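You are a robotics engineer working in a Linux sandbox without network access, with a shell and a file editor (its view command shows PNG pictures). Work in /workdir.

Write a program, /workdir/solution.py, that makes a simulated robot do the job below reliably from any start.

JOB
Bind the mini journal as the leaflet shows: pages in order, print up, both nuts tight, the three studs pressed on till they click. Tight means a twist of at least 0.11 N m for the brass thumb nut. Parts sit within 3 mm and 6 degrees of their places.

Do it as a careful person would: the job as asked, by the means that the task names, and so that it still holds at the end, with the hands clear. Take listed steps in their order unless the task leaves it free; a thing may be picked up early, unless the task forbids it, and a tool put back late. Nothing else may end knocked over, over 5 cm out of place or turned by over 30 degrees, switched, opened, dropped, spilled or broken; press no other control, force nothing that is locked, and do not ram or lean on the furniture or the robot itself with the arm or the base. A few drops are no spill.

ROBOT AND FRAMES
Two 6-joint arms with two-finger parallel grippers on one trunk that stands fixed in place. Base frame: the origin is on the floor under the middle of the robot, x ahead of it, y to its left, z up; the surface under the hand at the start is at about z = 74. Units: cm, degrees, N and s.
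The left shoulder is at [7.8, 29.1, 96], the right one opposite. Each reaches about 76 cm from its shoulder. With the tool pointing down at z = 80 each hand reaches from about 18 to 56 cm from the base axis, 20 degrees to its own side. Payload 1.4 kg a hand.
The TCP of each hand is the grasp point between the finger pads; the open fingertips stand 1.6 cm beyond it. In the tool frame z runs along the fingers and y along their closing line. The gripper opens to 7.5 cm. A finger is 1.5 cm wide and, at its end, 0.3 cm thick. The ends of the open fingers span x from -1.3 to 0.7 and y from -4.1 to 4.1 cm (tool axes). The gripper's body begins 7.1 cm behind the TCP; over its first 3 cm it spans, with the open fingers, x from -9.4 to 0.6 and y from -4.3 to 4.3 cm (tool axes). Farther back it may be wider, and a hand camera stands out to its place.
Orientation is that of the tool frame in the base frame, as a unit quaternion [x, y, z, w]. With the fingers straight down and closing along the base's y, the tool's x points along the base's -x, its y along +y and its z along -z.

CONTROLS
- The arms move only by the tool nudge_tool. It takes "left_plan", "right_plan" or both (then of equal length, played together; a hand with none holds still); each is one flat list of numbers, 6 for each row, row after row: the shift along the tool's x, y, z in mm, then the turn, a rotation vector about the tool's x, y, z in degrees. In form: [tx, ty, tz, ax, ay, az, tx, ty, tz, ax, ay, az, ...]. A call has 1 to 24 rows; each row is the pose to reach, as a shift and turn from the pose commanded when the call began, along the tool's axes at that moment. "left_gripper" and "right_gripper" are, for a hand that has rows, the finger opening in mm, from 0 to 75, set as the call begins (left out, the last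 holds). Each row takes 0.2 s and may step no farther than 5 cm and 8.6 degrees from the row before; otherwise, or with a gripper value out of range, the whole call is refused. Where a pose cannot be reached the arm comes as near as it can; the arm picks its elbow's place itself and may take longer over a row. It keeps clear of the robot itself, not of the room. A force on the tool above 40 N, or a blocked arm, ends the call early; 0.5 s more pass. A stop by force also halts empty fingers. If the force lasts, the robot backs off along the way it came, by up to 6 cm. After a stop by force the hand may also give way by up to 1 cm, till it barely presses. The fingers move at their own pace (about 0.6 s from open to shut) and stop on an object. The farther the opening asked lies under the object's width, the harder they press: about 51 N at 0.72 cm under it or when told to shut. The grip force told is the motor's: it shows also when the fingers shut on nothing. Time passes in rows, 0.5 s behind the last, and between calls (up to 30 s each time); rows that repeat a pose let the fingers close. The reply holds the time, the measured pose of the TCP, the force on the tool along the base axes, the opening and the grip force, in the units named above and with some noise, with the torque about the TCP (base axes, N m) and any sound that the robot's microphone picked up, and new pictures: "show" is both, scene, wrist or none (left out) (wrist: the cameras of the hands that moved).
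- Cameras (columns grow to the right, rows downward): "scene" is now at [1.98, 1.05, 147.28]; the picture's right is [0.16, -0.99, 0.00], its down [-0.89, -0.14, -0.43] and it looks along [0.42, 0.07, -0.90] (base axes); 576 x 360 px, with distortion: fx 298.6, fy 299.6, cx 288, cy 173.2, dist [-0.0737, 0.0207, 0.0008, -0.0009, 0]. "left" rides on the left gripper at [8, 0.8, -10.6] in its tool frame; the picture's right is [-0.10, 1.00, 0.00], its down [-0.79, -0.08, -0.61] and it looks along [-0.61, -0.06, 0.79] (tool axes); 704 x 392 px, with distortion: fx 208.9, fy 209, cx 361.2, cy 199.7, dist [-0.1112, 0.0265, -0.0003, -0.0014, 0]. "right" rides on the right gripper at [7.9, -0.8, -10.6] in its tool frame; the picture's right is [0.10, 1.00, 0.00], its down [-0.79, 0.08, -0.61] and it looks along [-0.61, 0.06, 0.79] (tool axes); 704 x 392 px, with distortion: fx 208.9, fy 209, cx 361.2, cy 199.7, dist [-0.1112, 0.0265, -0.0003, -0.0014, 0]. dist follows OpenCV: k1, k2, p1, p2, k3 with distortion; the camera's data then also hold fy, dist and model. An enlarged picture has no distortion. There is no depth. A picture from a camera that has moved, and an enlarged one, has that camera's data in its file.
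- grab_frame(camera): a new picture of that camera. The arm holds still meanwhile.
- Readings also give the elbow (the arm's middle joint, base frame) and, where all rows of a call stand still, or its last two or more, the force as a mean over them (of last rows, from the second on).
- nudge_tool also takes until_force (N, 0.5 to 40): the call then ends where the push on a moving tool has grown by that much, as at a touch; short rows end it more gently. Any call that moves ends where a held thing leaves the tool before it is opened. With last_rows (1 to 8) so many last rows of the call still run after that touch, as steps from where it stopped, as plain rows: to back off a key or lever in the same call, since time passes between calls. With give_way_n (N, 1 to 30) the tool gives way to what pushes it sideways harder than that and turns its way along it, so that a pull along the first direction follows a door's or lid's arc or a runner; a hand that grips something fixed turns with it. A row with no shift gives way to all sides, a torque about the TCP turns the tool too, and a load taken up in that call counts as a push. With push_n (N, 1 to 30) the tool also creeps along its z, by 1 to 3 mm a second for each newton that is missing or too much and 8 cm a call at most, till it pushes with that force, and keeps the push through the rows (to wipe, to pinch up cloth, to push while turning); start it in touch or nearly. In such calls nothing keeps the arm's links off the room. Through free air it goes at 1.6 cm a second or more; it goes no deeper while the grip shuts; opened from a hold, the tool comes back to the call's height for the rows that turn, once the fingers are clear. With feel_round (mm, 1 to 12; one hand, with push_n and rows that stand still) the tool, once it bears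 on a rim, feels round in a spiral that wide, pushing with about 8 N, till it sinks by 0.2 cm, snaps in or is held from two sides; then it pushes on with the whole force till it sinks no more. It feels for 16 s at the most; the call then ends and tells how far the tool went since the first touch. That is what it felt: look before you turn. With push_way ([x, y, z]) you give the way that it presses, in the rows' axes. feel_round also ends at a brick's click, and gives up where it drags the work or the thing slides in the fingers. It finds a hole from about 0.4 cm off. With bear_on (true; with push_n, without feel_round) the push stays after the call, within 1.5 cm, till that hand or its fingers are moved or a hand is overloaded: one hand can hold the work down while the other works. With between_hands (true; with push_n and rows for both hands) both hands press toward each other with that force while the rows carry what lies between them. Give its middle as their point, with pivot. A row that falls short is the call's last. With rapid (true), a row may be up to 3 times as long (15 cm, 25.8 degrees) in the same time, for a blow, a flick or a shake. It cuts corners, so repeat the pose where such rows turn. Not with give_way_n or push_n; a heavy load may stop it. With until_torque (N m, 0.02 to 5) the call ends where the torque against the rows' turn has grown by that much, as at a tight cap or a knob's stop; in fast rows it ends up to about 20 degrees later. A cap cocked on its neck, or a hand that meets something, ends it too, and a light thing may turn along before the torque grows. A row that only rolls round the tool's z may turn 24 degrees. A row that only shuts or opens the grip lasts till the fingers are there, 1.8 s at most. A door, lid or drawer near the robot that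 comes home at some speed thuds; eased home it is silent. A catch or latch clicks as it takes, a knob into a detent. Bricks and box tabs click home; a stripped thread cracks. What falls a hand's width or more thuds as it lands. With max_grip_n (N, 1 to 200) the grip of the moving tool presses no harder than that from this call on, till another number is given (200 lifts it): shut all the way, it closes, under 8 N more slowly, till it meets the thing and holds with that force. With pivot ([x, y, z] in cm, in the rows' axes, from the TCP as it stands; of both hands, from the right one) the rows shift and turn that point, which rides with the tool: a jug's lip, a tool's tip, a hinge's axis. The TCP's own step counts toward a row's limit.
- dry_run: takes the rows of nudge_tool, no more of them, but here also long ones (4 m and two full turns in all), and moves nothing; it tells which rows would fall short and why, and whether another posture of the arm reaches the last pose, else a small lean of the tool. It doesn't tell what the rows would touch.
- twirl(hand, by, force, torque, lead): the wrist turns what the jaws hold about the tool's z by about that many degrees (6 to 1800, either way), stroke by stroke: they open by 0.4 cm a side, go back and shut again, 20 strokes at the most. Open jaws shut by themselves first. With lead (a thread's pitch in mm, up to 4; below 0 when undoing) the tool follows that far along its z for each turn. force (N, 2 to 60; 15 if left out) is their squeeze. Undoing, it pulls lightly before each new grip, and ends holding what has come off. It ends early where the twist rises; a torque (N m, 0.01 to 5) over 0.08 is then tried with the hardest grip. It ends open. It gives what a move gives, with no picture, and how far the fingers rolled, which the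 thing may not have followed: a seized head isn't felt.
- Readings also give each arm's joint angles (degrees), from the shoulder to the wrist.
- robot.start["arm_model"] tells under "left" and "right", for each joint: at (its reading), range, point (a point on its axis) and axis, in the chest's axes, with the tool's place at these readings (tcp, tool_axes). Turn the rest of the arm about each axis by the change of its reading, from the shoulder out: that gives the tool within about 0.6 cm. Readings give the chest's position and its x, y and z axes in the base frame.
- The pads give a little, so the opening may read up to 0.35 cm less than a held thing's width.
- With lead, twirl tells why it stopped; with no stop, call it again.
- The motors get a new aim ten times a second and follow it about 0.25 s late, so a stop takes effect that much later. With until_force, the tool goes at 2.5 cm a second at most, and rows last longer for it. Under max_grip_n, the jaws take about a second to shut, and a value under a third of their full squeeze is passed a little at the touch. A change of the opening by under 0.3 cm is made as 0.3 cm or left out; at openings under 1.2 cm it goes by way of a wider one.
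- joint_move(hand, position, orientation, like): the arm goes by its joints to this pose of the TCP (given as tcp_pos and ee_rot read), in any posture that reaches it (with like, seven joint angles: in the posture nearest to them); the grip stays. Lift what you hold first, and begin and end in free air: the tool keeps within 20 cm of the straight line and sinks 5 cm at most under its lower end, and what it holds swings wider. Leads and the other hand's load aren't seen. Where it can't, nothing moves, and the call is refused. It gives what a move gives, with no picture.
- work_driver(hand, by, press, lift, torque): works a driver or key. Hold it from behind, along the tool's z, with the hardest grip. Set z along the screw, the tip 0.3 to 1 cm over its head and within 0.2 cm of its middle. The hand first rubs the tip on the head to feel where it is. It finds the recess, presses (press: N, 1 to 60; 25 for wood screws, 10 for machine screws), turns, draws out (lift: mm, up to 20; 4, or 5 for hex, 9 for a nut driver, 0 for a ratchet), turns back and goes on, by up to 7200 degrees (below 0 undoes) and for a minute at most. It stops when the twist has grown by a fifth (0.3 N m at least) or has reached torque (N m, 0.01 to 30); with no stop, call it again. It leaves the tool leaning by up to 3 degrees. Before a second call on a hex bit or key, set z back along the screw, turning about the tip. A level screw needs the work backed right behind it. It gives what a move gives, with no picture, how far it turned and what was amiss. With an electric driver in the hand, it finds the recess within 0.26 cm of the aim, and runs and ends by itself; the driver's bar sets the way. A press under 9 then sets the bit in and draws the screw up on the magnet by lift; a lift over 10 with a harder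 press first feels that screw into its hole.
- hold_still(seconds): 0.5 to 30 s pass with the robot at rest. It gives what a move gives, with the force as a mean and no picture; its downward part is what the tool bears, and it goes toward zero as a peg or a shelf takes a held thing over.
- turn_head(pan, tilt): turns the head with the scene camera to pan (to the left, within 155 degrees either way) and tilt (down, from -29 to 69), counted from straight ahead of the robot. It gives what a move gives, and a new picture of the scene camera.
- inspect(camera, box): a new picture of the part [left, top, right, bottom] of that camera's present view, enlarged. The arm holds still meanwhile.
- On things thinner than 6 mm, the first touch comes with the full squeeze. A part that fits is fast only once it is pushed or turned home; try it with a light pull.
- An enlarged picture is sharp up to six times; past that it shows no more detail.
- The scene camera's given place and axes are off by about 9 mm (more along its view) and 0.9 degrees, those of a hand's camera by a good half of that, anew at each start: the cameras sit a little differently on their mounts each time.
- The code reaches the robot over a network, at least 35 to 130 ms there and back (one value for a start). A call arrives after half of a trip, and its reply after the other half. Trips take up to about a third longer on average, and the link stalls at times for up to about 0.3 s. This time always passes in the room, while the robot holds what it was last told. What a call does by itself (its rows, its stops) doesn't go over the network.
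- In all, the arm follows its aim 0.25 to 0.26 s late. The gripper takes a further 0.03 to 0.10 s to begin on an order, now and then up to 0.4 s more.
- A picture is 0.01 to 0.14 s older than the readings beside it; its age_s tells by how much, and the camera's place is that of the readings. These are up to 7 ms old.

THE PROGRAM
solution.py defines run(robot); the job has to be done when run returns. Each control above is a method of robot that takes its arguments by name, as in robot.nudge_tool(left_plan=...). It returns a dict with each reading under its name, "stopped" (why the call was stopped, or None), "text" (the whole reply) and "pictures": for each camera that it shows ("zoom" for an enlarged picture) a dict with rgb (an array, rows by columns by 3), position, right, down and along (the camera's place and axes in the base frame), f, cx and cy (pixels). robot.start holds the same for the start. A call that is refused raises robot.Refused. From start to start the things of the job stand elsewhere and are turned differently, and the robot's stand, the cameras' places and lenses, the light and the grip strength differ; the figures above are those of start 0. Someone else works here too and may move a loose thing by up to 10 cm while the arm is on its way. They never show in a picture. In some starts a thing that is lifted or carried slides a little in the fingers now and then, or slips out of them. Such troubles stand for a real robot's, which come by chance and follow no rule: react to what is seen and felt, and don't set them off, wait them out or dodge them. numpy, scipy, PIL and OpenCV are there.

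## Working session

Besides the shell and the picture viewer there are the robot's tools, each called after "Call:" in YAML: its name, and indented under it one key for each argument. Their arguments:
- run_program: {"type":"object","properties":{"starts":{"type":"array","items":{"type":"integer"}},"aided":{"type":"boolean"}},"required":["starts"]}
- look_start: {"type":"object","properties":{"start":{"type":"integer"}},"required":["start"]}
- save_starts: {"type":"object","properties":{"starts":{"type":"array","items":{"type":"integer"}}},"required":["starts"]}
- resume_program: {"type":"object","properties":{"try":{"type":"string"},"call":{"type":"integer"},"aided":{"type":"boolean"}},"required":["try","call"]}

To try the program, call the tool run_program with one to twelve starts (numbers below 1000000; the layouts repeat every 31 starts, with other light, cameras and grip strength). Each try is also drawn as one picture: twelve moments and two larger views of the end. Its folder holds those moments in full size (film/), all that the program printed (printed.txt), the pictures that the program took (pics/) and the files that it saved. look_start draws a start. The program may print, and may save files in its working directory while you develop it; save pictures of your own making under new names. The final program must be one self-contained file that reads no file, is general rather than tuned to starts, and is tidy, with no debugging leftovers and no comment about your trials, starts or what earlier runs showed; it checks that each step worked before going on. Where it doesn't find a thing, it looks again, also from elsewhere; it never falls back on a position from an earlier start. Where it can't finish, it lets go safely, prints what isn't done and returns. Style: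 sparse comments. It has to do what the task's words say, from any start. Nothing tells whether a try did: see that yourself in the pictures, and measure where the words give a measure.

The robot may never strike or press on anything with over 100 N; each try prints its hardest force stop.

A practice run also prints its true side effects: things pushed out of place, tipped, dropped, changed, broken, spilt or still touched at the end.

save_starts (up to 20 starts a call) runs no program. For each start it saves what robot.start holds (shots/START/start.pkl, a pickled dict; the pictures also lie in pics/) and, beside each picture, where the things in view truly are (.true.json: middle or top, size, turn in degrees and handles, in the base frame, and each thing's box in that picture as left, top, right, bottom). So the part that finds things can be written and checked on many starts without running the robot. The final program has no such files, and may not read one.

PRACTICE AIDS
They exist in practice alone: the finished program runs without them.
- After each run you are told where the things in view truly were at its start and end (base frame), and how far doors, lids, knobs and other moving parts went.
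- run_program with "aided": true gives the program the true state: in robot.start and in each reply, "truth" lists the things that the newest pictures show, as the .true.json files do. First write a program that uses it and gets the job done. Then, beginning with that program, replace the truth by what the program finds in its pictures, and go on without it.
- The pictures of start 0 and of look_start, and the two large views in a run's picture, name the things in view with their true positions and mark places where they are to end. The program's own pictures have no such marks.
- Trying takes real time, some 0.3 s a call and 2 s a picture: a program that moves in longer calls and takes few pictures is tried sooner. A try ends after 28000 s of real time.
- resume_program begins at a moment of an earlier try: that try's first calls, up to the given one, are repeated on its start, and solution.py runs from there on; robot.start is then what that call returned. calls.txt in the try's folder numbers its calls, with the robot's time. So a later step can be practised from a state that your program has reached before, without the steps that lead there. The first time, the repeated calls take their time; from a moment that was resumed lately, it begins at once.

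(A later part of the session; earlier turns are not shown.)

Call:
run_program:
  starts: [56,39,37,48,61,44]
  aided: true

```text
start 56: the program ran to its end; ended at 1475 s after 913 calls; force stops 0; side effects: none; picture: runs/045_start56/film.png
truly, at the start (base frame, cm): red page middle [45.0, 31.5, 75.8], turned -90.0 degrees; yellow page middle [60.0, -5.4, 75.8], turned -90.0 degrees; blue page middle [60.0, 40.5, 75.8], turned -90.0 degrees; brown page middle [45.0, -14.5, 75.8], turned -90.0 degrees; pink page middle [60.0, 22.5, 75.8], turned -90.0 degrees; green page middle [45.0, 40.6, 75.8], turned -90.0 degrees; orange page middle [45.0, -5.5, 75.8], turned -90.0 degrees; purple page middle [60.0, 31.6, 75.8], turned -90.0 degrees; teal page middle [45.0, 22.5, 75.8], turned -90.0 degrees; rose-printed cover middle [60.0, -14.5, 76.0], turned -90.0 degrees; dark spine strip middle [60.0, -23.0, 75.8], turned -90.0 degrees; red cover stud middle [36.3, -7.8, 74.4], turned -99.0 degrees; green cover stud middle [48.1, 1.0, 75.3], turned -68.0 degrees; blue cover stud middle [51.7, -26.7, 75.3], turned 72.0 degrees; brass thumb nut middle [69.3, 0.3, 74.7], turned 64.0 degrees; brass thumb nut middle [35.9, -0.9, 74.8], turned -85.0 degrees
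truly, at the end (base frame, cm): red page middle [52.4, 8.5, 78.2], turned -91.0 degrees; yellow page middle [52.5, 8.6, 78.4], turned -91.0 degrees; blue page middle [52.4, 8.5, 78.5], turned -91.0 degrees; brown page middle [52.4, 8.5, 78.8], turned -91.0 degrees; pink page middle [52.4, 8.5, 79.0], turned -91.0 degrees; green page middle [52.4, 8.6, 79.1], turned -91.0 degrees; orange page middle [52.4, 8.5, 79.3], turned -91.0 degrees; purple page middle [52.4, 8.6, 79.5], turned -91.0 degrees; teal page middle [52.4, 8.5, 79.6], turned -91.0 degrees; rose-printed cover middle [52.4, 8.5, 80.0], turned -91.0 degrees; dark spine strip middle [52.4, 10.4, 80.0], turned -91.0 degrees; red cover stud middle [56.0, 7.4, 80.4], turned -155.0 degrees; green cover stud middle [52.4, 7.5, 80.4], turned -53.0 degrees; blue cover stud middle [48.8, 7.5, 80.4], turned 114.0 degrees; brass thumb nut middle [48.9, 10.4, 80.8], turned 48.0 degrees; brass thumb nut middle [56.1, 10.3, 80.8], turned 27.0 degrees
The journal is bound.

start 39: the program ran to its end; ended at 1389 s after 825 calls; force stops 0; side effects: none; picture: runs/045_start39/film.png
truly, at the start (base frame, cm): red page middle [45.0, 31.5, 75.8], turned -90.0 degrees; yellow page middle [60.0, -5.4, 75.8], turned -90.0 degrees; blue page middle [60.0, 40.5, 75.8], turned -90.0 degrees; brown page middle [45.0, -14.4, 75.8], turned -90.0 degrees; pink page middle [60.0, 22.5, 75.8], turned -90.0 degrees; green page middle [45.0, 40.6, 75.8], turned -90.0 degrees; orange page middle [45.0, -5.5, 75.8], turned -90.0 degrees; purple page middle [60.0, 31.6, 75.8], turned -90.0 degrees; teal page middle [45.0, 22.5, 75.8], turned -90.0 degrees; rose-printed cover middle [60.0, -14.5, 76.0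], turned -90.0 degrees; dark spine strip middle [60.0, -23.0, 75.8], turned -90.0 degrees; red cover stud middle [52.8, 0.4, 75.3], turned 122.0 degrees; green cover stud middle [36.0, 9.1, 74.4], turned 99.0 degrees; blue cover stud middle [43.4, -28.3, 75.3], turned -153.0 degrees; brass thumb nut middle [68.8, -4.1, 74.7], turned -112.0 degrees; brass thumb nut middle [41.0, 1.9, 75.6], turned -167.0 degrees
truly, at the end (base frame, cm): red page middle [52.5, 8.5, 78.2], turned -91.0 degrees; blue page middle [52.5, 8.5, 78.5], turned -90.0 degrees; brown page middle [52.4, 8.6, 78.8], turned -90.0 degrees; pink page middle [52.4, 8.6, 79.0], turned -90.0 degrees; green page middle [52.5, 8.7, 79.1], turned -90.0 degrees; orange page middle [52.5, 8.6, 79.3], turned -90.0 degrees; teal page middle [52.4, 8.6, 79.6], turned -90.0 degrees; rose-printed cover middle [52.5, 8.5, 80.0], turned -90.0 degrees; dark spine strip middle [52.4, 10.4, 80.0], turned -90.0 degrees; red cover stud middle [56.1, 7.5, 80.4], turned 94.0 degrees; green cover stud middle [52.5, 7.5, 80.4], turned -161.0 degrees; blue cover stud middle [48.9, 7.6, 80.4], turned -112.0 degrees; brass thumb nut middle [56.1, 10.5, 80.8], turned -117.0 degrees; brass thumb nut middle [48.9, 10.5, 80.8], turned -130.0 degrees
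The journal is bound.

start 37: the program ran to its end; ended at 1307 s after 799 calls; force stops 0; side effects: none; picture: runs/045_start37/film.png
truly, at the start (base frame, cm): red page middle [40.0, 21.5, 75.8], turned -90.0 degrees; yellow page middle [55.0, -15.4, 75.8], turned -90.0 degrees; blue page middle [55.0, 30.5, 75.8], turned -90.0 degrees; brown page middle [40.0, -24.5, 75.8], turned -90.0 degrees; pink page middle [55.0, 12.5, 75.8], turned -90.0 degrees; green page middle [40.0, 30.6, 75.8], turned -90.0 degrees; orange page middle [40.0, -15.5, 75.8], turned -90.0 degrees; purple page middle [55.0, 21.6, 75.8], turned -90.0 degrees; teal page middle [40.0, 12.5, 75.8], turned -90.0 degrees; rose-printed cover middle [55.0, -24.5, 76.0], turned -90.0 degrees; dark spine strip middle [55.0, -33.0, 75.8], turned -90.0 degrees; red cover stud middle [64.4, -15.7, 74.4], turned -8.0 degrees; green cover stud middle [38.5, -8.7, 75.3], turned -94.0 degrees; brass thumb nut middle [34.4, 5.4, 75.6], turned -167.0 degrees; brass thumb nut middle [52.5, -10.1, 75.6], turned 120.0 degrees; journal back board middle [47.5, -1.5, 79.5], turned -90.0 degrees
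truly, at the end (base frame, cm): red page middle [47.5, -1.5, 78.2], turned -90.0 degrees; yellow page middle [47.5, -1.4, 78.4], turned -90.0 degrees; blue page middle [47.5, -1.6, 78.5], turned -90.0 degrees; brown page middle [47.5, -1.5, 78.8], turned -90.0 degrees; pink page middle [47.6, -1.6, 79.0], turned -90.0 degrees; green page middle [47.5, -1.4, 79.1], turned -90.0 degrees; orange page middle [47.5, -1.5, 79.3], turned -90.0 degrees; teal page middle [47.5, -1.6, 79.6], turned -90.0 degrees; rose-printed cover middle [47.4, -1.6, 80.0], turned -90.0 degrees; dark spine strip middle [47.5, 0.3, 80.0], turned -90.0 degrees; red cover stud middle [51.0, -2.6, 80.4], turned 30.0 degrees; green cover stud middle [47.4, -2.6, 80.4], turned -89.0 degrees; blue cover stud middle [43.8, -2.5, 80.4], turned 53.0 degrees; brass thumb nut middle [43.9, 0.4, 80.8], turned 63.0 degrees; brass thumb nut middle [51.1, 0.3, 80.8], turned 47.0 degrees
The journal is bound.

start 48: the program ran to its end; ended at 1281 s after 784 calls; force stops 0; side effects: none; picture: runs/045_start48/film.png
truly, at the start (base frame, cm): red page middle [35.0, 31.5, 75.8], turned -90.0 degrees; yellow page middle [50.0, -5.4, 75.8], turned -90.0 degrees; blue page middle [50.0, 40.5, 75.8], turned -90.0 degrees; brown page middle [35.0, -14.5, 75.8], turned -90.0 degrees; pink page middle [50.0, 22.5, 75.8], turned -90.0 degrees; green page middle [35.0, 40.6, 75.8], turned -90.0 degrees; orange page middle [35.0, -5.5, 75.8], turned -90.0 degrees; purple page middle [50.0, 31.6, 75.8], turned -90.0 degrees; teal page middle [35.0, 22.5, 75.8], turned -90.0 degrees; rose-printed cover middle [50.0, -14.5, 76.0], turned -90.0 degrees; dark spine strip middle [50.0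, -23.0, 75.8], turned -90.0 degrees; red cover stud middle [30.1, 14.9, 75.3], turned 119.0 degrees; green cover stud middle [32.9, 3.7, 75.3], turned -95.0 degrees; brass thumb nut middle [58.7, 1.0, 74.8], turned -92.0 degrees; brass thumb nut middle [54.7, 7.5, 75.6], turned -84.0 degrees; journal back board middle [42.5, 8.5, 79.5], turned -90.0 degrees
truly, at the end (base frame, cm): red page middle [42.5, 8.5, 78.2], turned -92.0 degrees; yellow page middle [42.4, 8.6, 78.4], turned -92.0 degrees; blue page middle [42.5, 8.5, 78.5], turned -91.0 degrees; brown page middle [42.4, 8.6, 78.8], turned -91.0 degrees; pink page middle [42.5, 8.5, 79.0], turned -91.0 degrees; green page middle [42.4, 8.7, 79.1], turned -91.0 degrees; orange page middle [42.4, 8.6, 79.3], turned -91.0 degrees; purple page middle [42.5, 8.6, 79.5], turned -91.0 degrees; teal page middle [42.4, 8.5, 79.6], turned -91.0 degrees; rose-printed cover middle [42.4, 8.5, 80.0], turned -92.0 degrees; dark spine strip middle [42.5, 10.4, 80.0], turned -92.0 degrees; red cover stud middle [46.0, 7.4, 80.4], turned 66.0 degrees; green cover stud middle [42.4, 7.5, 80.4], turned -77.0 degrees; blue cover stud middle [38.8, 7.6, 80.4], turned 42.0 degrees; brass thumb nut middle [38.9, 10.5, 80.8], turned -161.0 degrees; brass thumb nut middle [46.1, 10.4, 80.8], turned 120.0 degrees
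The journal is bound.

start 61: the program ran to its end; ended at 1526 s after 974 calls; force stops 0; side effects: none; picture: runs/045_start61/film.png
truly, at the start (base frame, cm): red page middle [40.0, 16.5, 75.8], turned -90.0 degrees; yellow page middle [55.0, -20.4, 75.8], turned -90.0 degrees; blue page middle [55.0, 25.5, 75.8], turned -90.0 degrees; brown page middle [40.0, -29.5, 75.8], turned -90.0 degrees; pink page middle [55.0, 7.5, 75.8], turned -90.0 degrees; green page middle [40.0, 25.6, 75.8], turned -90.0 degrees; orange page middle [40.0, -20.5, 75.8], turned -90.0 degrees; purple page middle [55.0, 16.6, 75.8], turned -90.0 degrees; teal page middle [40.0, 7.5, 75.8], turned -90.0 degrees; rose-printed cover middle [55.0, -29.5, 76.0], turned -90.0 degrees; dark spine strip middle [55.0, -38.0, 75.8], turned -90.0 degrees; red cover stud middle [61.9, -5.9, 75.3], turned 23.0 degrees; green cover stud middle [35.9, -11.4, 75.3], turned -170.0 degrees; blue cover stud middle [35.6, -46.3, 74.4], turned -37.0 degrees; brass thumb nut middle [63.5, -16.8, 74.7], turned -177.0 degrees; brass thumb nut middle [41.7, -14.0, 75.6], turned 69.0 degrees
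truly, at the end (base frame, cm): red page middle [47.5, -6.4, 78.2], turned -90.0 degrees; yellow page middle [47.5, -6.4, 78.4], turned -90.0 degrees; blue page middle [47.5, -6.5, 78.5], turned -90.0 degrees; brown page middle [47.5, -6.4, 78.8], turned -90.0 degrees; pink page middle [47.5, -6.5, 79.0], turned -90.0 degrees; green page middle [47.5, -6.3, 79.1], turned -90.0 degrees; orange page middle [47.4, -6.4, 79.3], turned -90.0 degrees; purple page middle [47.5, -6.4, 79.5], turned -90.0 degrees; teal page middle [47.5, -6.4, 79.6], turned -90.0 degrees; rose-printed cover middle [47.5, -6.5, 80.0], turned -90.0 degrees; dark spine strip middle [47.5, -4.6, 80.0], turned -90.0 degrees; red cover stud middle [51.1, -7.5, 80.4], turned 32.0 degrees; green cover stud middle [47.5, -7.5, 80.4], turned 119.0 degrees; blue cover stud middle [43.9, -7.5, 80.4], turned -157.0 degrees; brass thumb nut middle [43.9, -4.5, 80.8], turned 150.0 degrees; brass thumb nut middle [51.1, -4.5, 80.8], turned 34.0 degrees
The journal is bound.

start 44: the program ran to its end; ended at 1232 s after 683 calls; force stops 0; side effects: none; picture: runs/045_start44/film.png
truly, at the start (base frame, cm): red page middle [30.0, 21.5, 75.8], turned -90.0 degrees; yellow page middle [45.0, -15.4, 75.8], turned -90.0 degrees; blue page middle [45.0, 30.5, 75.8], turned -90.0 degrees; brown page middle [30.0, -24.5, 75.8], turned -90.0 degrees; pink page middle [45.0, 12.5, 75.8], turned -90.0 degrees; green page middle [30.0, 30.6, 75.8], turned -90.0 degrees; orange page middle [30.0, -15.5, 75.8], turned -90.0 degrees; purple page middle [45.0, 21.6, 75.8], turned -90.0 degrees; teal page middle [30.0, 12.5, 75.8], turned -90.0 degrees; rose-printed cover middle [45.0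, -24.5, 76.0], turned -90.0 degrees; dark spine strip middle [45.0, -33.0, 75.8], turned -90.0 degrees; red cover stud middle [21.5, -8.3, 74.4], turned 33.0 degrees; green cover stud middle [47.5, 0.2, 75.3], turned -27.0 degrees; blue cover stud middle [23.2, -33.7, 75.3], turned 162.0 degrees; brass thumb nut middle [24.8, 5.1, 75.6], turned 165.0 degrees; brass thumb nut middle [54.5, -16.1, 74.7], turned 15.0 degrees
truly, at the end (base frame, cm): red page middle [37.5, -1.5, 78.2], turned -91.0 degrees; yellow page middle [37.4, -1.4, 78.4], turned -91.0 degrees; blue page middle [37.4, -1.5, 78.5], turned -91.0 degrees; brown page middle [37.5, -1.4, 78.8], turned -91.0 degrees; pink page middle [37.5, -1.5, 79.0], turned -91.0 degrees; green page middle [37.5, -1.4, 79.1], turned -91.0 degrees; orange page middle [37.5, -1.5, 79.3], turned -91.0 degrees; purple page middle [37.4, -1.4, 79.5], turned -91.0 degrees; teal page middle [37.4, -1.5, 79.6], turned -91.0 degrees; rose-printed cover middle [37.5, -1.5, 80.0], turned -91.0 degrees; dark spine strip middle [37.5, 0.4, 80.0], turned -91.0 degrees; red cover stud middle [41.1, -2.5, 80.4], turned 95.0 degrees; green cover stud middle [37.5, -2.5, 80.4], turned 97.0 degrees; blue cover stud middle [33.9, -2.4, 80.4], turned -107.0 degrees; brass thumb nut middle [33.9, 0.4, 80.8], turned 106.0 degrees; brass thumb nut middle [41.1, 0.4, 80.8], turned -11.0 degrees
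The journal is bound.
```

```bash
cd /workdir; for s in 56 39 37 48 61 44; do echo "--- $s"; grep -E "TROUBLE|REFUSED|no way|no lane|found|came along|calibrate|sweep|spot" runs/045_start$s/dbg.txt | cut -c1-200; done
```

```text
--- 56
[8 7]    spot green stud 0.71 [-4.31 -7.45 75.35]
[863 1412] TROUBLE the red stud doesn't go onto the peg
--- 39
--- 37
[8 10]    spot green stud 0.83 [-8.98 -7.17 75.35]
--- 48
[31 75] TROUBLE the left hand was stopped: stopped in row 11 (left hand): the held thing left the tool; the commanded pose is now the measured one
[39 84]    found [-13.58   8.15  75.68] [-7.99 -9.96 -0.23] [1.73, 1.73, 1.73, 1.73] 0.98 [([28.9, 16.6, 75.6], -91.0, 13)]
--- 61
[278 412] TROUBLE the orange page doesn't go onto the posts
[365 514] TROUBLE the orange page doesn't go onto the posts
--- 44
[532 1037] TROUBLE the right hand was stopped: out of reach
[539 1049] TROUBLE the blue stud isn't where it was expected
[547 1057]    spot blue stud 1.0 [ -5.39 -31.37  75.35]
[632 1171] TROUBLE the red stud isn't where it was expected
```

View /workdir/runs/045_start39/film.png

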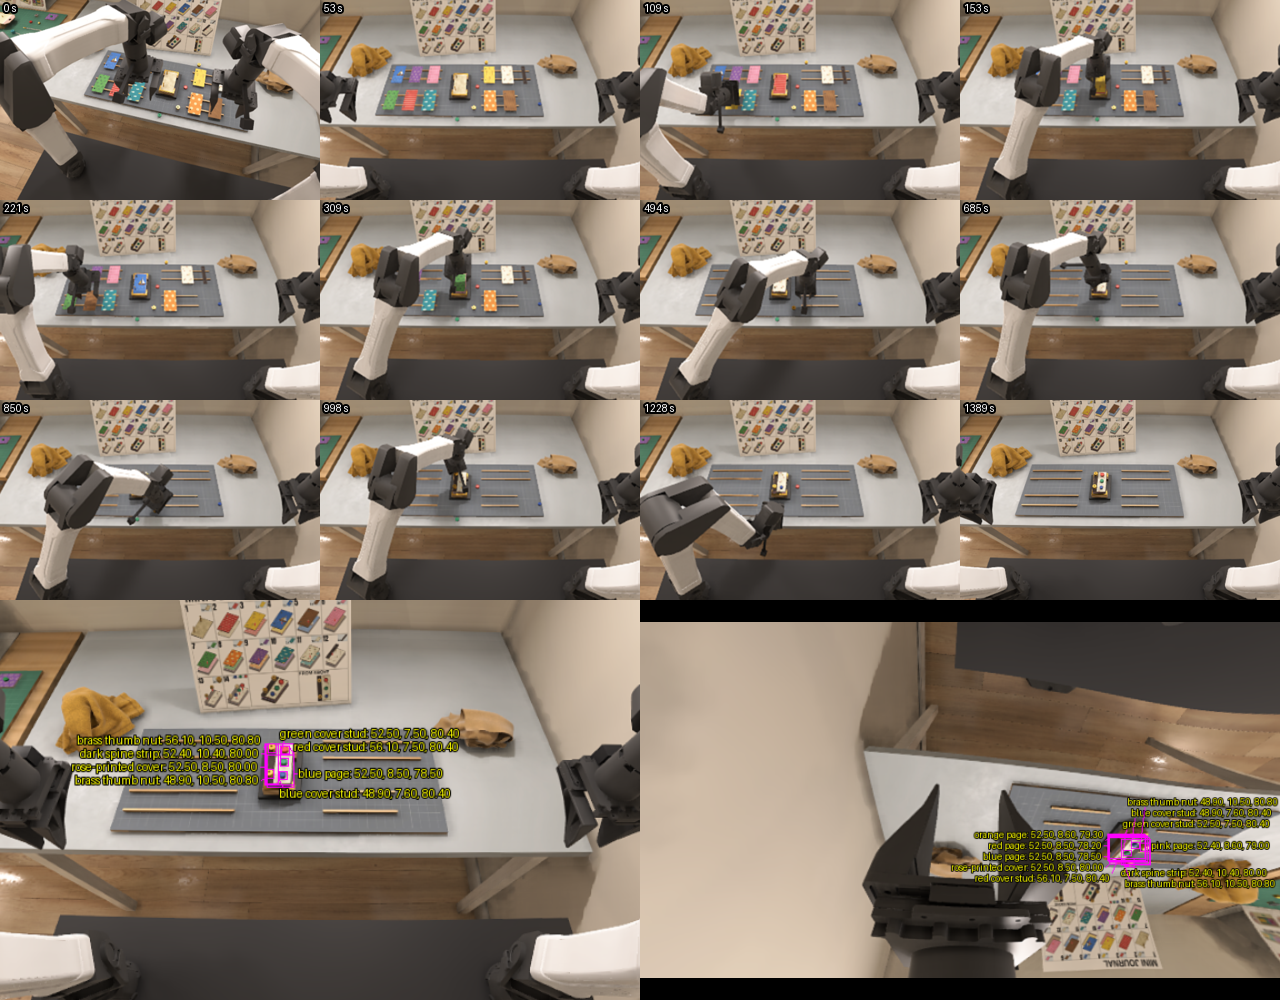

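```bash
cd /workdir && awk -F'[][ ]' '$2>=232 && $2<=400' runs/045_start61/dbg.txt | cut -c1-170 | grep -v "   line" | head -120
```

```text
[233 362]    watch [ 0.38  0.2  81.84] slip [ 0.    0.   -0.   -0.01  0.05  0.02] 0.92 82
[238 368]    watch [ 0.27  0.1  81.85] slip [-0.    0.   -0.   -0.02  0.01 -0.01] 0.94 83
[243 373]    watch [ 0.23  0.04 81.71] slip [ 0.    0.    0.   -0.02 -0.02 -0.01] 0.91 77
[248 378]    watch [ 0.32  0.05 81.65] slip [ 0.    0.    0.   -0.03 -0.01  0.  ] 0.95 79
[253 384]    watch [ 0.17  0.11 81.79] slip [-0.   -0.   -0.    0.02 -0.   -0.01] 0.96 85
[258 389]    watch [ 0.22  0.1  81.65] slip [-0.    0.    0.   -0.01 -0.02 -0.01] 0.96 82
[262 394]    watch [ 0.2   0.11 81.29] slip [-0.01 -0.    0.01  0.06 -0.61  0.07] 0.78 76
[262 394]    dip [0.12 0.09 0.19 0.11 0.08 0.02] [1.6, 1.0, 3.6]
[264 396]    watch [ 0.17  0.12 82.86] slip [ 0.01  0.    0.01  0.07 -1.08 -0.02] 0.94 83
[265 396]    watch [ 0.17  0.12 82.86] slip [-0.    0.   -0.    0.01 -0.03  0.03] 0.95 81
[267 399]    watch [ 0.22  0.25 81.9 ] slip [ 0.   -0.   -0.    0.02 -0.02 -0.03] 0.97 83
[272 404]    watch [ 0.28  0.16 81.91] slip [-0.    0.   -0.    0.03 -0.01 -0.02] 0.96 84
[276 410]    watch [ 0.21  0.12 81.17] slip [ 0.05  0.01  0.05  0.24 -0.18 -0.12] 0.9 78
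[276 410]    dip [ 0.14  0.11  0.01  0.14  0.07 -0.01] [-0.5, 0.3, 1.3]
[278 412]    watch [ 0.21  0.09 82.18] slip [-0.02 -0.01  0.04  0.95 -0.15  0.03] 0.96 82
[278 412] TROUBLE the orange page doesn't go onto the posts
[284 423]    watch [  7.45 -13.17  77.  ] slip [-0.   -0.    0.    0.14  0.02 -0.01] 0.93 34
[286 425]    set down [  7.44 -13.25  76.04] 0.12 [ 0.06 -0.03 -0.05  0.06 -0.08  0.02]
[288 428] == orange page 0.4 right lean 10.0 [-0.31  0.    1.38] None
[291 431]    lying [  7.44 -13.25  75.9 ] [ 0.04  0.17 -0.03] 1.0 34
[291 431]    flat 0.04 1.0
[293 433]    lying [  7.44 -13.25  75.89] [-0.1   0.2  -0.02] 0.99 28
[293 433]    flat 0.03 0.99
[295 436]    watch [  7.45 -13.31  75.88] slip [ 0.01  0.    0.02 -0.01 -0.   -0.15] 0.97 26
[295 436]    took 5.47 depth 0.38
[298 442]    watch [ 0.15 -0.17 82.95] slip [ 0.   -0.   -0.    0.04  0.07  0.05] 0.95 85
[300 444]    watch [ 0.3   0.22 81.88] slip [-0.   -0.    0.    0.04  0.02 -0.  ] 0.97 76
[305 449]    watch [ 0.15  0.14 81.8 ] slip [-0.   -0.   -0.    0.04  0.01 -0.  ] 0.96 80
[309 453]    watch [ 0.3   0.12 81.71] slip [-0.    0.    0.    0.03  0.02 -0.  ] 0.93 81
[313 459]    watch [ 0.27  0.11 81.24] slip [ 0.    0.    0.    0.04  0.05 -0.04] 0.93 69
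[313 459]    dip [0.19 0.09 0.08 0.19 0.07 0.08] [-3.2, -2.3, 1.4]
[315 461]    watch [ 0.25  0.08 82.59] slip [-0.01 -0.    0.01  0.08  0.05  0.07] 0.95 85
[316 461]    watch [ 0.25  0.08 82.59] slip [-0.   -0.    0.    0.01  0.    0.  ] 0.95 85
[318 463]    watch [ 0.34  0.13 81.86] slip [-0.   -0.    0.    0.02 -0.   -0.01] 0.97 77
[323 468]    watch [ 0.21  0.14 81.77] slip [-0.   -0.    0.    0.02 -0.   -0.01] 0.97 78
[325 471]    watch [-0.12 -0.05 80.53] slip [ 0.    0.    0.01  0.   -0.1   0.04] 0.89 68
[325 471]    dip [-0.21 -0.08 -0.59 -0.21 -0.07 -0.69] [-0.9, -0.9, -0.2]
[327 473]    watch [-0.24 -0.09 81.77] slip [-0.   -0.    0.01 -0.08  0.03 -0.07] 0.96 74
[328 473]    watch [-0.24 -0.09 81.77] slip [-0.   -0.    0.   -0.   -0.   -0.01] 0.97 75
[333 478]    watch [ 0.08  0.05 81.58] slip [-0.   -0.   -0.    0.03  0.02 -0.  ] 0.93 76
[338 483]    watch [ 0.18  0.04 81.56] slip [-0.    0.   -0.    0.01  0.06  0.01] 0.96 79
[341 486]    watch [ 0.19  0.15 81.62] slip [ 0.   -0.   -0.    0.02  0.01  0.01] 0.96 81
[346 491]    watch [ 0.41  0.15 81.81] slip [-0.    0.   -0.    0.01  0.01  0.01] 0.96 82
[350 495]    watch [ 0.26  0.16 81.82] slip [ 0.   -0.    0.    0.02  0.01  0.01] 0.96 80
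[354 501]    watch [ 0.18  0.11 81.27] slip [-0.   -0.    0.02  0.05 -0.63  0.03] 0.92 74
[354 501]    dip [0.09 0.08 0.15 0.09 0.09 0.07] [-0.3, -0.7, 3.3]
[356 504]    watch [ 0.18  0.1  82.66] slip [-0.    0.   -0.01 -0.   -0.45 -0.01] 0.93 84
[357 504]    watch [ 0.18  0.1  82.66] slip [ 0.    0.   -0.   -0.   -0.01  0.  ] 0.94 85
[359 506]    watch [ 0.19  0.11 81.63] slip [-0.    0.   -0.    0.01 -0.02 -0.03] 0.93 79
[363 512]    watch [ 0.31  0.18 81.24] slip [ 0.01  0.   -0.    0.01  0.23 -0.05] 0.92 74
[363 512]    dip [0.22 0.15 0.08 0.22 0.15 0.09] [2.6, 0.8, 3.9]
[365 514]    watch [ 0.35  0.19 82.76] slip [ 0.    0.   -0.    0.06  0.17  0.08] 0.94 84
[365 514] TROUBLE the orange page doesn't go onto the posts
[371 525]    watch [  7.42 -13.12  76.75] slip [-0.   -0.    0.    0.03 -0.   -0.04] 0.9 31
[373 527]    set down [  7.5  -13.22  76.12] 0.26 [-0.01 -0.06 -0.14 -0.22 -0.06 -0.19]
[375 530] == orange page 0.4 right lean 10.0 [-0.31  0.    1.38] None
[378 533]    lying [  7.49 -13.23  75.9 ] [0.04 0.27 0.12] 1.0 33
[378 533]    flat 0.04 1.0
[380 534]    lying [  7.5  -13.22  75.89] [0.03 0.16 0.09] 0.99 28
[380 534]    flat 0.03 0.99
[387 543]    watch [  7.53 -13.22  75.86] slip [ 0.01  0.01  0.02  0.    0.02 -0.07] 0.99 28
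[387 543]    took 5.47 depth 0.29
[390 549]    watch [ 0.11 -0.12 83.06] slip [-0.   -0.01 -0.    0.05  0.07  0.01] 0.96 83
[392 551]    watch [ 0.15  0.07 81.44] slip [-0.   -0.    0.    0.05  0.02 -0.03] 0.93 74
[395 555]    watch [ 0.01  0.   80.52] slip [-0.   -0.    0.    0.01  0.   -0.01] 0.88 66
[395 555]    dip [-0.08 -0.03 -0.61 -0.08 -0.03 -0.68] [-0.6, 0.4, 0.2]
[399 560] posts [-3.58  1.91] [3.63 1.87] 0.9 0.75 100
[399 560]    laid [-0.15 -0.06 -0.01 -0.15 -0.05 -0.01] [0.04 0.01 0.02] 0.92 100 [([47.4, -6.6, 79.3], -90.0, 0)]
[399 560] DONE orange page
[399 560] CHECKPOINT 399
[399 560] == purple page 2.9 left lean 35.0 [-1.01  0.    1.33] None
```

```bash
cd /workdir && awk -F'[][ ]' '$2>=505 && $2<=690' runs/045_start44/dbg.txt | cut -c1-210 | grep -v "   line" | head -90; echo; awk -F'[][ ]' '$2>=790 && $2<=913' runs/045_start56/dbg.txt | cut -c1-190 | head -90
```

```text
[505 970]    stroke 11 0.06 73.4 [([34.0, 0.4, 80.8], 106.0, 0), ([41.2, 0.4, 80.9], 60.0, 0)]
[509 976]    sits [-0.02  0.01  0.12 -0.08  0.25 -0.  ] 0.88 82
[511 985]    stroke 12 0.03 73.8 [([34.0, 0.4, 80.8], 106.0, 0), ([41.2, 0.4, 80.9], -91.0, 0)]
[515 999]    stroke 13 0.04 73.9 [([34.0, 0.4, 80.8], 105.0, 0), ([41.2, 0.4, 80.8], 120.0, 0)]
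[519 1011]    snug 8 -0.04
[520 1013]       twist 0.15 1.68 51.1 [105.0, 17.0]
[521 1014]       twist 0.05 1.68 50.6 [105.0, 2.0]
[522 1016]       twist 0.25 1.68 51.1 [105.0, -12.0]
[522 1016]    stroke 14 0.25 75.2 [([34.0, 0.4, 80.8], 105.0, 0), ([41.2, 0.3, 80.8], -12.0, 0)]
[527 1020]    sits [ 0.04  0.01 -0.01  0.18  0.16  0.  ] 0.87 89
[527 1020] DONE far nut
[527 1020] CHECKPOINT 527
[531 1029]    lies [-14.27 -32.18  75.35] tilt 0.0 67.04 [2.02, 1.67, 1.64] 0.93 True 37 [([23.2, -33.7, 75.3], 162.0, 0)]
[531 1029] == blue stud 1.66 right lean -5 yaw 290 cost 1.49 then -5 0 [-9.98  3.65] 1.5 1.6 bank 0
[532 1037] TROUBLE the right hand was stopped: out of reach
[535 1040] == blue stud 1.73 right lean -15 yaw 350 cost 1.23 then -15 0 [-9.95  3.95] 1.5 1.6 bank 0
[539 1049] TROUBLE the blue stud isn't where it was expected
[547 1057]    spot blue stud 1.0 [ -5.39 -31.37  75.35]
[550 1064]    lies [ -5.47 -31.22  75.35] tilt 0.01 86.78 [1.95, 1.14, 1.14] 0.87 True 99 [([32.0, -32.7, 75.3], 150.0, 0)]
[550 1064] == blue stud -0.55 right lean 0 yaw 350 cost 1.2 then None 0 None 1.5 1.6 bank 0
[554 1074]    still [0. 0. 0.] 0.97 63
[557 1076]    between [-0.01 -0.   -0.  ] 0.83 42
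[557 1076]    settled [ 0.01 -0.02 -0.07 -0.07  0.03 -0.18] 127.7
[560 1077]    watch [ -5.47 -31.21  75.36] slip [ 0.08 -0.01 -0.    0.28  0.45  0.11] 0.53 46
[563 1083]    watch [-3.61 -0.68 82.75] slip [-0.01  0.04  0.03 -0.03 -0.01 -0.  ] 0.6 74
[564 1083]    pin [-3.57 -0.88 80.14] [0.03 0.13] 0.9
[566 1083]    watch [-3.6  -0.68 82.75] slip [ 0.01 -0.   -0.   -0.05 -0.01 -0.  ] 0.62 74
[569 1086]    watch [-3.4  -0.73 81.18] slip [ 0.    0.    0.   -0.   -0.01 -0.  ] 0.63 66
[573 1090]    watch [-3.58 -0.9  80.49] slip [-0.   -0.01 -0.   -0.07  0.02 -0.  ] 0.53 57
[573 1090]    dip [-0.01 -0.02 -0.28] 0.49 [-0.6, -1.4, 1.4]
[574 1092]    press 8 [1.6, -0.7, 7.2] [-3.6  -0.9  81.97] None None
[575 1093]    press 12 [0.2, -0.3, 9.1] [-3.59 -0.94 81.9 ] None None
[576 1095]    press 16 [0.9, -0.2, 14.1] [-3.64 -0.88 81.76] snap None
[581 1099]    sits [-0.02 -0.05 -0.01 -0.37  0.16 -0.  ] 0.88 82
[581 1099] DONE blue stud
[581 1099] CHECKPOINT 581
[584 1103]    lies [10.1   1.67 75.35] tilt 0.01 50.96 [1.88, 1.06, 1.03] 0.92 True 60 [([47.5, 0.2, 75.3], -27.0, 0)]
[584 1103] == green stud -0.23 right lean 0 yaw 280 cost 1.77 then None 0 None 1.7 1.6 bank 0
[589 1124]    still [-0.1   0.07 -0.  ] 0.9 39
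[592 1126]    between [0.01 0.01 0.  ] 0.82 24
[592 1126]    settled [-0.01  0.1  -0.04 -0.1  -0.06  0.04] 60.0
[595 1128]    watch [10.02  1.74 75.35] slip [0.   0.01 0.   0.2  0.49 0.  ] 0.58 24
[599 1136]    watch [ 0.08 -0.78 82.84] slip [ 0.03  0.03  0.03 -0.05  0.02 -0.  ] 0.7 135
[600 1136]    pin [ 0.   -0.98 80.14] [-0.  0.] 0.9
[602 1136]    watch [ 0.08 -0.78 82.84] slip [ 0.   -0.   -0.   -0.03 -0.   -0.  ] 0.6 133
[605 1139]    watch [ 0.15 -0.88 81.26] slip [ 0.    0.01  0.   -0.03  0.04 -0.01] 0.7 125
[610 1144]    watch [-0.02 -1.03 80.53] slip [-0.   -0.   -0.   -0.01  0.01 -0.  ] 0.58 124
[610 1144]    dip [-0.02 -0.05 -0.24] 0.4 [-0.7, -0.3, 0.2]
[611 1146]    press 8 [1.9, 0.7, 7.4] [ 0.05 -1.01 81.96] None None
[612 1147]    press 12 [-0.9, -0.3, 10.1] [ 0.04 -1.04 81.86] None None
[613 1149]    press 16 [0.3, 0.7, 14.2] [ 0.08 -1.05 81.81] None None
[614 1150]    press 20 [1.0, 1.4, 17.7] [ 0.07 -1.01 81.66] snap None
[619 1154]    sits [-0.02 -0.04 -0.02 -0.22  0.12 -0.  ] 0.85 143
[619 1154] DONE green stud
[619 1154] CHECKPOINT 619
[622 1158]    lies [-15.97  -6.77  74.45] tilt 0.01 -92.72 [2.03, 1.08, 1.06] 0.78 True 69 [([21.5, -8.3, 74.4], 33.0, 0)]
[622 1158] == red stud 3.58 right lean -10 yaw 0 cost 3.24 then -10 0 [  2.3  -31.53] 1.9 1.6 bank 0
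[626 1167]    still [0.29 0.04 0.  ] 0.54 43
[629 1169]    between [0. 0. 0.] 0.0 24
[629 1169]    settled [ 0.09 -0.   -0.06  0.18 -0.18 -0.13] 122.7
[632 1171] TROUBLE the red stud isn't where it was expected
[639 1181]    watch [  2.74 -31.6   76.67] slip [-0.01  0.04 -0.29  0.49  0.07  0.33] 0.68 29
[641 1183]    set down [  2.73 -31.51  75.87] 22.55 [-0.01 -0.03 -0.09  0.07  0.09  0.04]
[646 1188]    lies [  2.84 -31.56  75.35] tilt 0.01 138.97 [2.33, 1.33, 1.29] 1.0 True 80 [([40.3, -33.1, 75.3], 27.0, 0)]
[646 1188] == red stud -0.29 right lean 5 yaw 0 cost 1.31 then None 0 None 1.9 1.6 bank 0
[650 1197]    still [-0.01  0.    0.  ] 1.0 52
[653 1199]    between [-0.01 -0.    0.  ] 0.93 32
[654 1200]    settled [-0.08  0.02  0.01  0.05  0.27  0.56] 110.2
[657 1202]    watch [  2.83 -31.56  75.36] slip [-0.    0.01  0.   -0.39  0.51 -0.01] 0.73 32
[660 1207]    watch [ 3.58 -0.77 82.87] slip [ 0.   -0.01 -0.   -0.04  0.01 -0.01] 0.8 95
[661 1207]    pin [ 3.61 -1.07 80.14] [ 0.  -0.1] 0.92
[663 1207]    watch [ 3.58 -0.77 82.87] slip [-0.    0.    0.   -0.04  0.01 -0.01] 0.77 95
[666 1210]    watch [ 3.74 -0.88 81.31] slip [ 0.    0.    0.   -0.04  0.01 -0.  ] 0.65 82
[669 1212]    watch [ 3.76 -0.95 81.29] slip [ 0.   -0.    0.   -0.04  0.   -0.  ] 0.67 82
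[673 1215]    watch [ 3.62 -1.08 80.49] slip [-0.01  0.   -0.    0.    0.01 -0.01] 0.77 78
[673 1215]    dip [ 0.02 -0.02 -0.28] 0.45 [-0.5, 0.5, -0.4]
[674 1217]    press 8 [-0.2, 0.4, 7.2] [ 3.66 -0.87 81.83] None None
[675 1219]    press 12 [1.0, -0.4, 10.5] [ 3.6  -0.87 81.78] None None
[676 1220]    press 16 [0.9, 0.9, 15.2] [ 3.61 -0.88 81.69] None None
[677 1222]    press 20 [0.4, -1.4, 17.4] [ 3.59 -0.81 81.55] snap None
[682 1226]    sits [-0.04  0.03  0.01 -0.21 -0.16  0.  ] 0.9 104
[682 1226] DONE red stud

[790 1340]    lies [-16.13 -16.33  74.45] tilt 0.01 -96.84 [2.3, 1.19, 1.11] 0.9 True 63 [([36.3, -7.8, 74.4], -99.0, 0)]
[790 1340] == red stud -0.02 left lean 30 yaw 0 cost 1.98 then None 0 None 1.9 1.6 bank 0
[796 1359]    still [-0.01  0.01  0.  ] 0.6 28
[799 1361]    between [-0.09  0.09 -0.01] 0.48 22
[800 1362]    settled [-0.14  0.03  0.04  0.16 -0.55  0.4 ] 85.2
[803 1363]    watch [-16.24 -16.36  74.51] slip [-0.    0.    0.    0.21  0.71  0.06] 0.5 22
[806 1368]    watch [ 3.75 -0.58 82.65] slip [-0.    0.01 -0.02  0.09  0.05 -0.  ] 0.73 43
[807 1368]    pin [ 3.5  -1.03 80.14] [-0.07 -0.1 ] 1.0
[809 1368]    watch [ 3.75 -0.59 82.66] slip [ 0.    0.    0.    0.1   0.02 -0.  ] 0.7 43
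[809 1368]    line [  3.96 -10.43   0.06  -4.61  -0.11  -0.07  -0.02] 56.7
[812 1371]    watch [ 3.62 -1.18 81.06] slip [-0.   -0.    0.    0.1   0.05  0.  ] 0.67 34
[812 1371]    line [-0.6   1.97  0.    0.17  0.01 -0.05  0.02] 59.0
[818 1376]    watch [ 3.53 -1.09 81.08] slip [-0.    0.   -0.    0.1   0.05  0.  ] 0.75 35
[818 1376]    line [ 0.9   0.46  0.01  0.13 -0.04 -0.08 -0.03] 59.7
[823 1381]    watch [ 3.66 -1.15 80.81] slip [ 0.01 -0.    0.01  0.08  0.07  0.  ] 0.52 29
[823 1381]    dip [ 0.16 -0.11  0.04] 0.08 [-0.4, -0.5, -0.5]
[826 1383]    watch [ 3.65 -1.1  81.22] slip [-0.01 -0.   -0.01  0.08  0.04  0.  ] 0.72 40
[826 1383]    line [-0.34  0.27  0.02 -0.29 -0.1  -0.08 -0.01] 58.8
[831 1388]    watch [ 3.7  -1.12 80.81] slip [ 0.01  0.    0.    0.16  0.07 -0.  ] 0.62 33
[831 1388]    dip [ 0.2  -0.08  0.04] 0.62 [-0.6, 0.1, 0.6]
[834 1390]    watch [ 3.66 -1.04 81.17] slip [-0.    0.   -0.    0.09  0.02 -0.  ] 0.67 40
[834 1390]    line [ 0.25 -2.04  0.05 -0.18 -0.24 -0.19  0.01] 57.7
[837 1391]    watch [ 3.74 -1.12 81.2 ] slip [ 0.    0.    0.    0.06  0.05 -0.  ] 0.7 40
[837 1391]    line [-0.97 -0.91  0.04 -0.27 -0.26 -0.06  0.15] 57.8
[840 1392]    watch [ 3.69 -1.15 81.21] slip [-0.    0.   -0.    0.08 -0.01 -0.  ] 0.6 42
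[840 1392]    line [-0.09 -0.35  0.04 -0.28 -0.23 -0.14  0.08] 57.7
[845 1398]    watch [ 3.8  -1.19 80.8 ] slip [ 0.   -0.    0.    0.06  0.06  0.  ] 0.62 32
[845 1398]    dip [ 0.29 -0.15  0.03] 0.95 [-2.9, 0.7, 1.7]
[848 1399]    watch [ 3.91 -1.11 81.25] slip [-0.    0.   -0.    0.01 -0.01  0.  ] 0.7 43
[848 1399]    line [-5.55  1.55  0.06 -0.42 -0.33 -0.14  0.1 ] 56.2
[854 1404]    watch [ 3.68 -0.93 81.11] slip [ 0.    0.   -0.    0.05 -0.02  0.  ] 0.65 46
[854 1404]    line [-2.19 -1.28  0.07 -0.02 -0.35 -0.31 -0.11] 57.5
[857 1406]    watch [ 3.57 -1.01 81.12] slip [ 0.    0.   -0.    0.03 -0.02  0.  ] 0.65 42
[857 1406]    line [-0.05  0.19  0.06 -0.05 -0.25 -0.45 -0.25] 57.4
[862 1411]    watch [ 3.74 -1.07 80.8 ] slip [ 0.    0.   -0.    0.06  0.02  0.  ] 0.62 42
[862 1411]    dip [ 0.23 -0.04  0.03] 1.57 [-3.5, 1.5, 1.7]
[863 1412] TROUBLE the red stud doesn't go onto the peg
[869 1420]    watch [-13.06   7.19  76.39] slip [-0.   -0.    0.    0.01 -0.02 -0.  ] 0.75 41
[871 1422]    set down [-12.99   7.14  75.5 ] 1.62 [ 0.01  0.03 -0.01 -0.09 -0.21  0.18]
[876 1428]    lies [-12.89   7.09  75.35] tilt 0.01 78.0 [2.3, 1.3, 1.26] 0.97 True 87 [([39.6, 15.6, 75.3], -123.0, 0)]
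[876 1428] == red stud -0.26 left lean 30 yaw 340 cost 1.74 then None 0 None 1.9 1.6 bank 0
[880 1444]    still [-0.02  0.02  0.  ] 0.63 57
[883 1446]    between [-0.04 -0.   -0.  ] 0.8 24
[883 1446]    settled [-0.   -0.08 -0.01 -0.17 -0.11  0.1 ] 130.4
[886 1447]    watch [-12.83   7.13  75.38] slip [ 0.09 -0.04  0.01  0.93  2.32  0.03] 0.67 30
[889 1452]    watch [ 3.88 -0.79 82.95] slip [-0.   -0.    0.    0.03  0.03 -0.  ] 0.68 38
[890 1452]    pin [ 3.51 -1.05 80.14] [-0.06 -0.12] 0.95
[892 1452]    watch [ 3.87 -0.79 82.95] slip [ 0.    0.   -0.    0.03  0.04  0.  ] 0.67 42
[892 1452]    line [ 3.13 -7.59  0.11 -5.48 -0.09  0.01 -0.01] 62.9
[895 1454]    watch [ 3.56 -1.22 81.07] slip [-0.   -0.    0.    0.03 -0.02  0.  ] 0.7 35
[895 1454]    line [ 0.52  2.42 -0.    0.15  0.02 -0.04 -0.01] 65.9
[899 1457]    watch [ 3.57 -1.11 81.06] slip [-0.   -0.   -0.    0.01  0.01  0.  ] 0.7 31
[899 1457]    line [ 0.52  0.69  0.01  0.19  0.02 -0.16 -0.2 ] 65.9
[903 1460]    watch [ 3.46 -1.08 80.49] slip [-0.   -0.    0.    0.03  0.06  0.  ] 0.7 31
[903 1460]    dip [-0.05 -0.04 -0.28] 0.81 [0.2, 0.6, 0.6]
[904 1462]    press 8 [1.2, -0.5, 6.1] [ 2.98 -0.29 81.83] None None
[905 1463]    press 12 [0.3, -0.5, 10.1] [ 2.91 -0.26 81.71] None None
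[906 1465]    press 16 [0.2, -0.7, 14.0] [ 2.8  -0.16 81.6 ] None None
[907 1466]    press 20 [0.4, -0.9, 18.1] [ 2.74 -0.14 81.43] snap None
[912 1470]    sits [-0.02  0.02 -0.02  0.53  0.58 -0.  ] 0.87 72
[912 1470] DONE red stud
```

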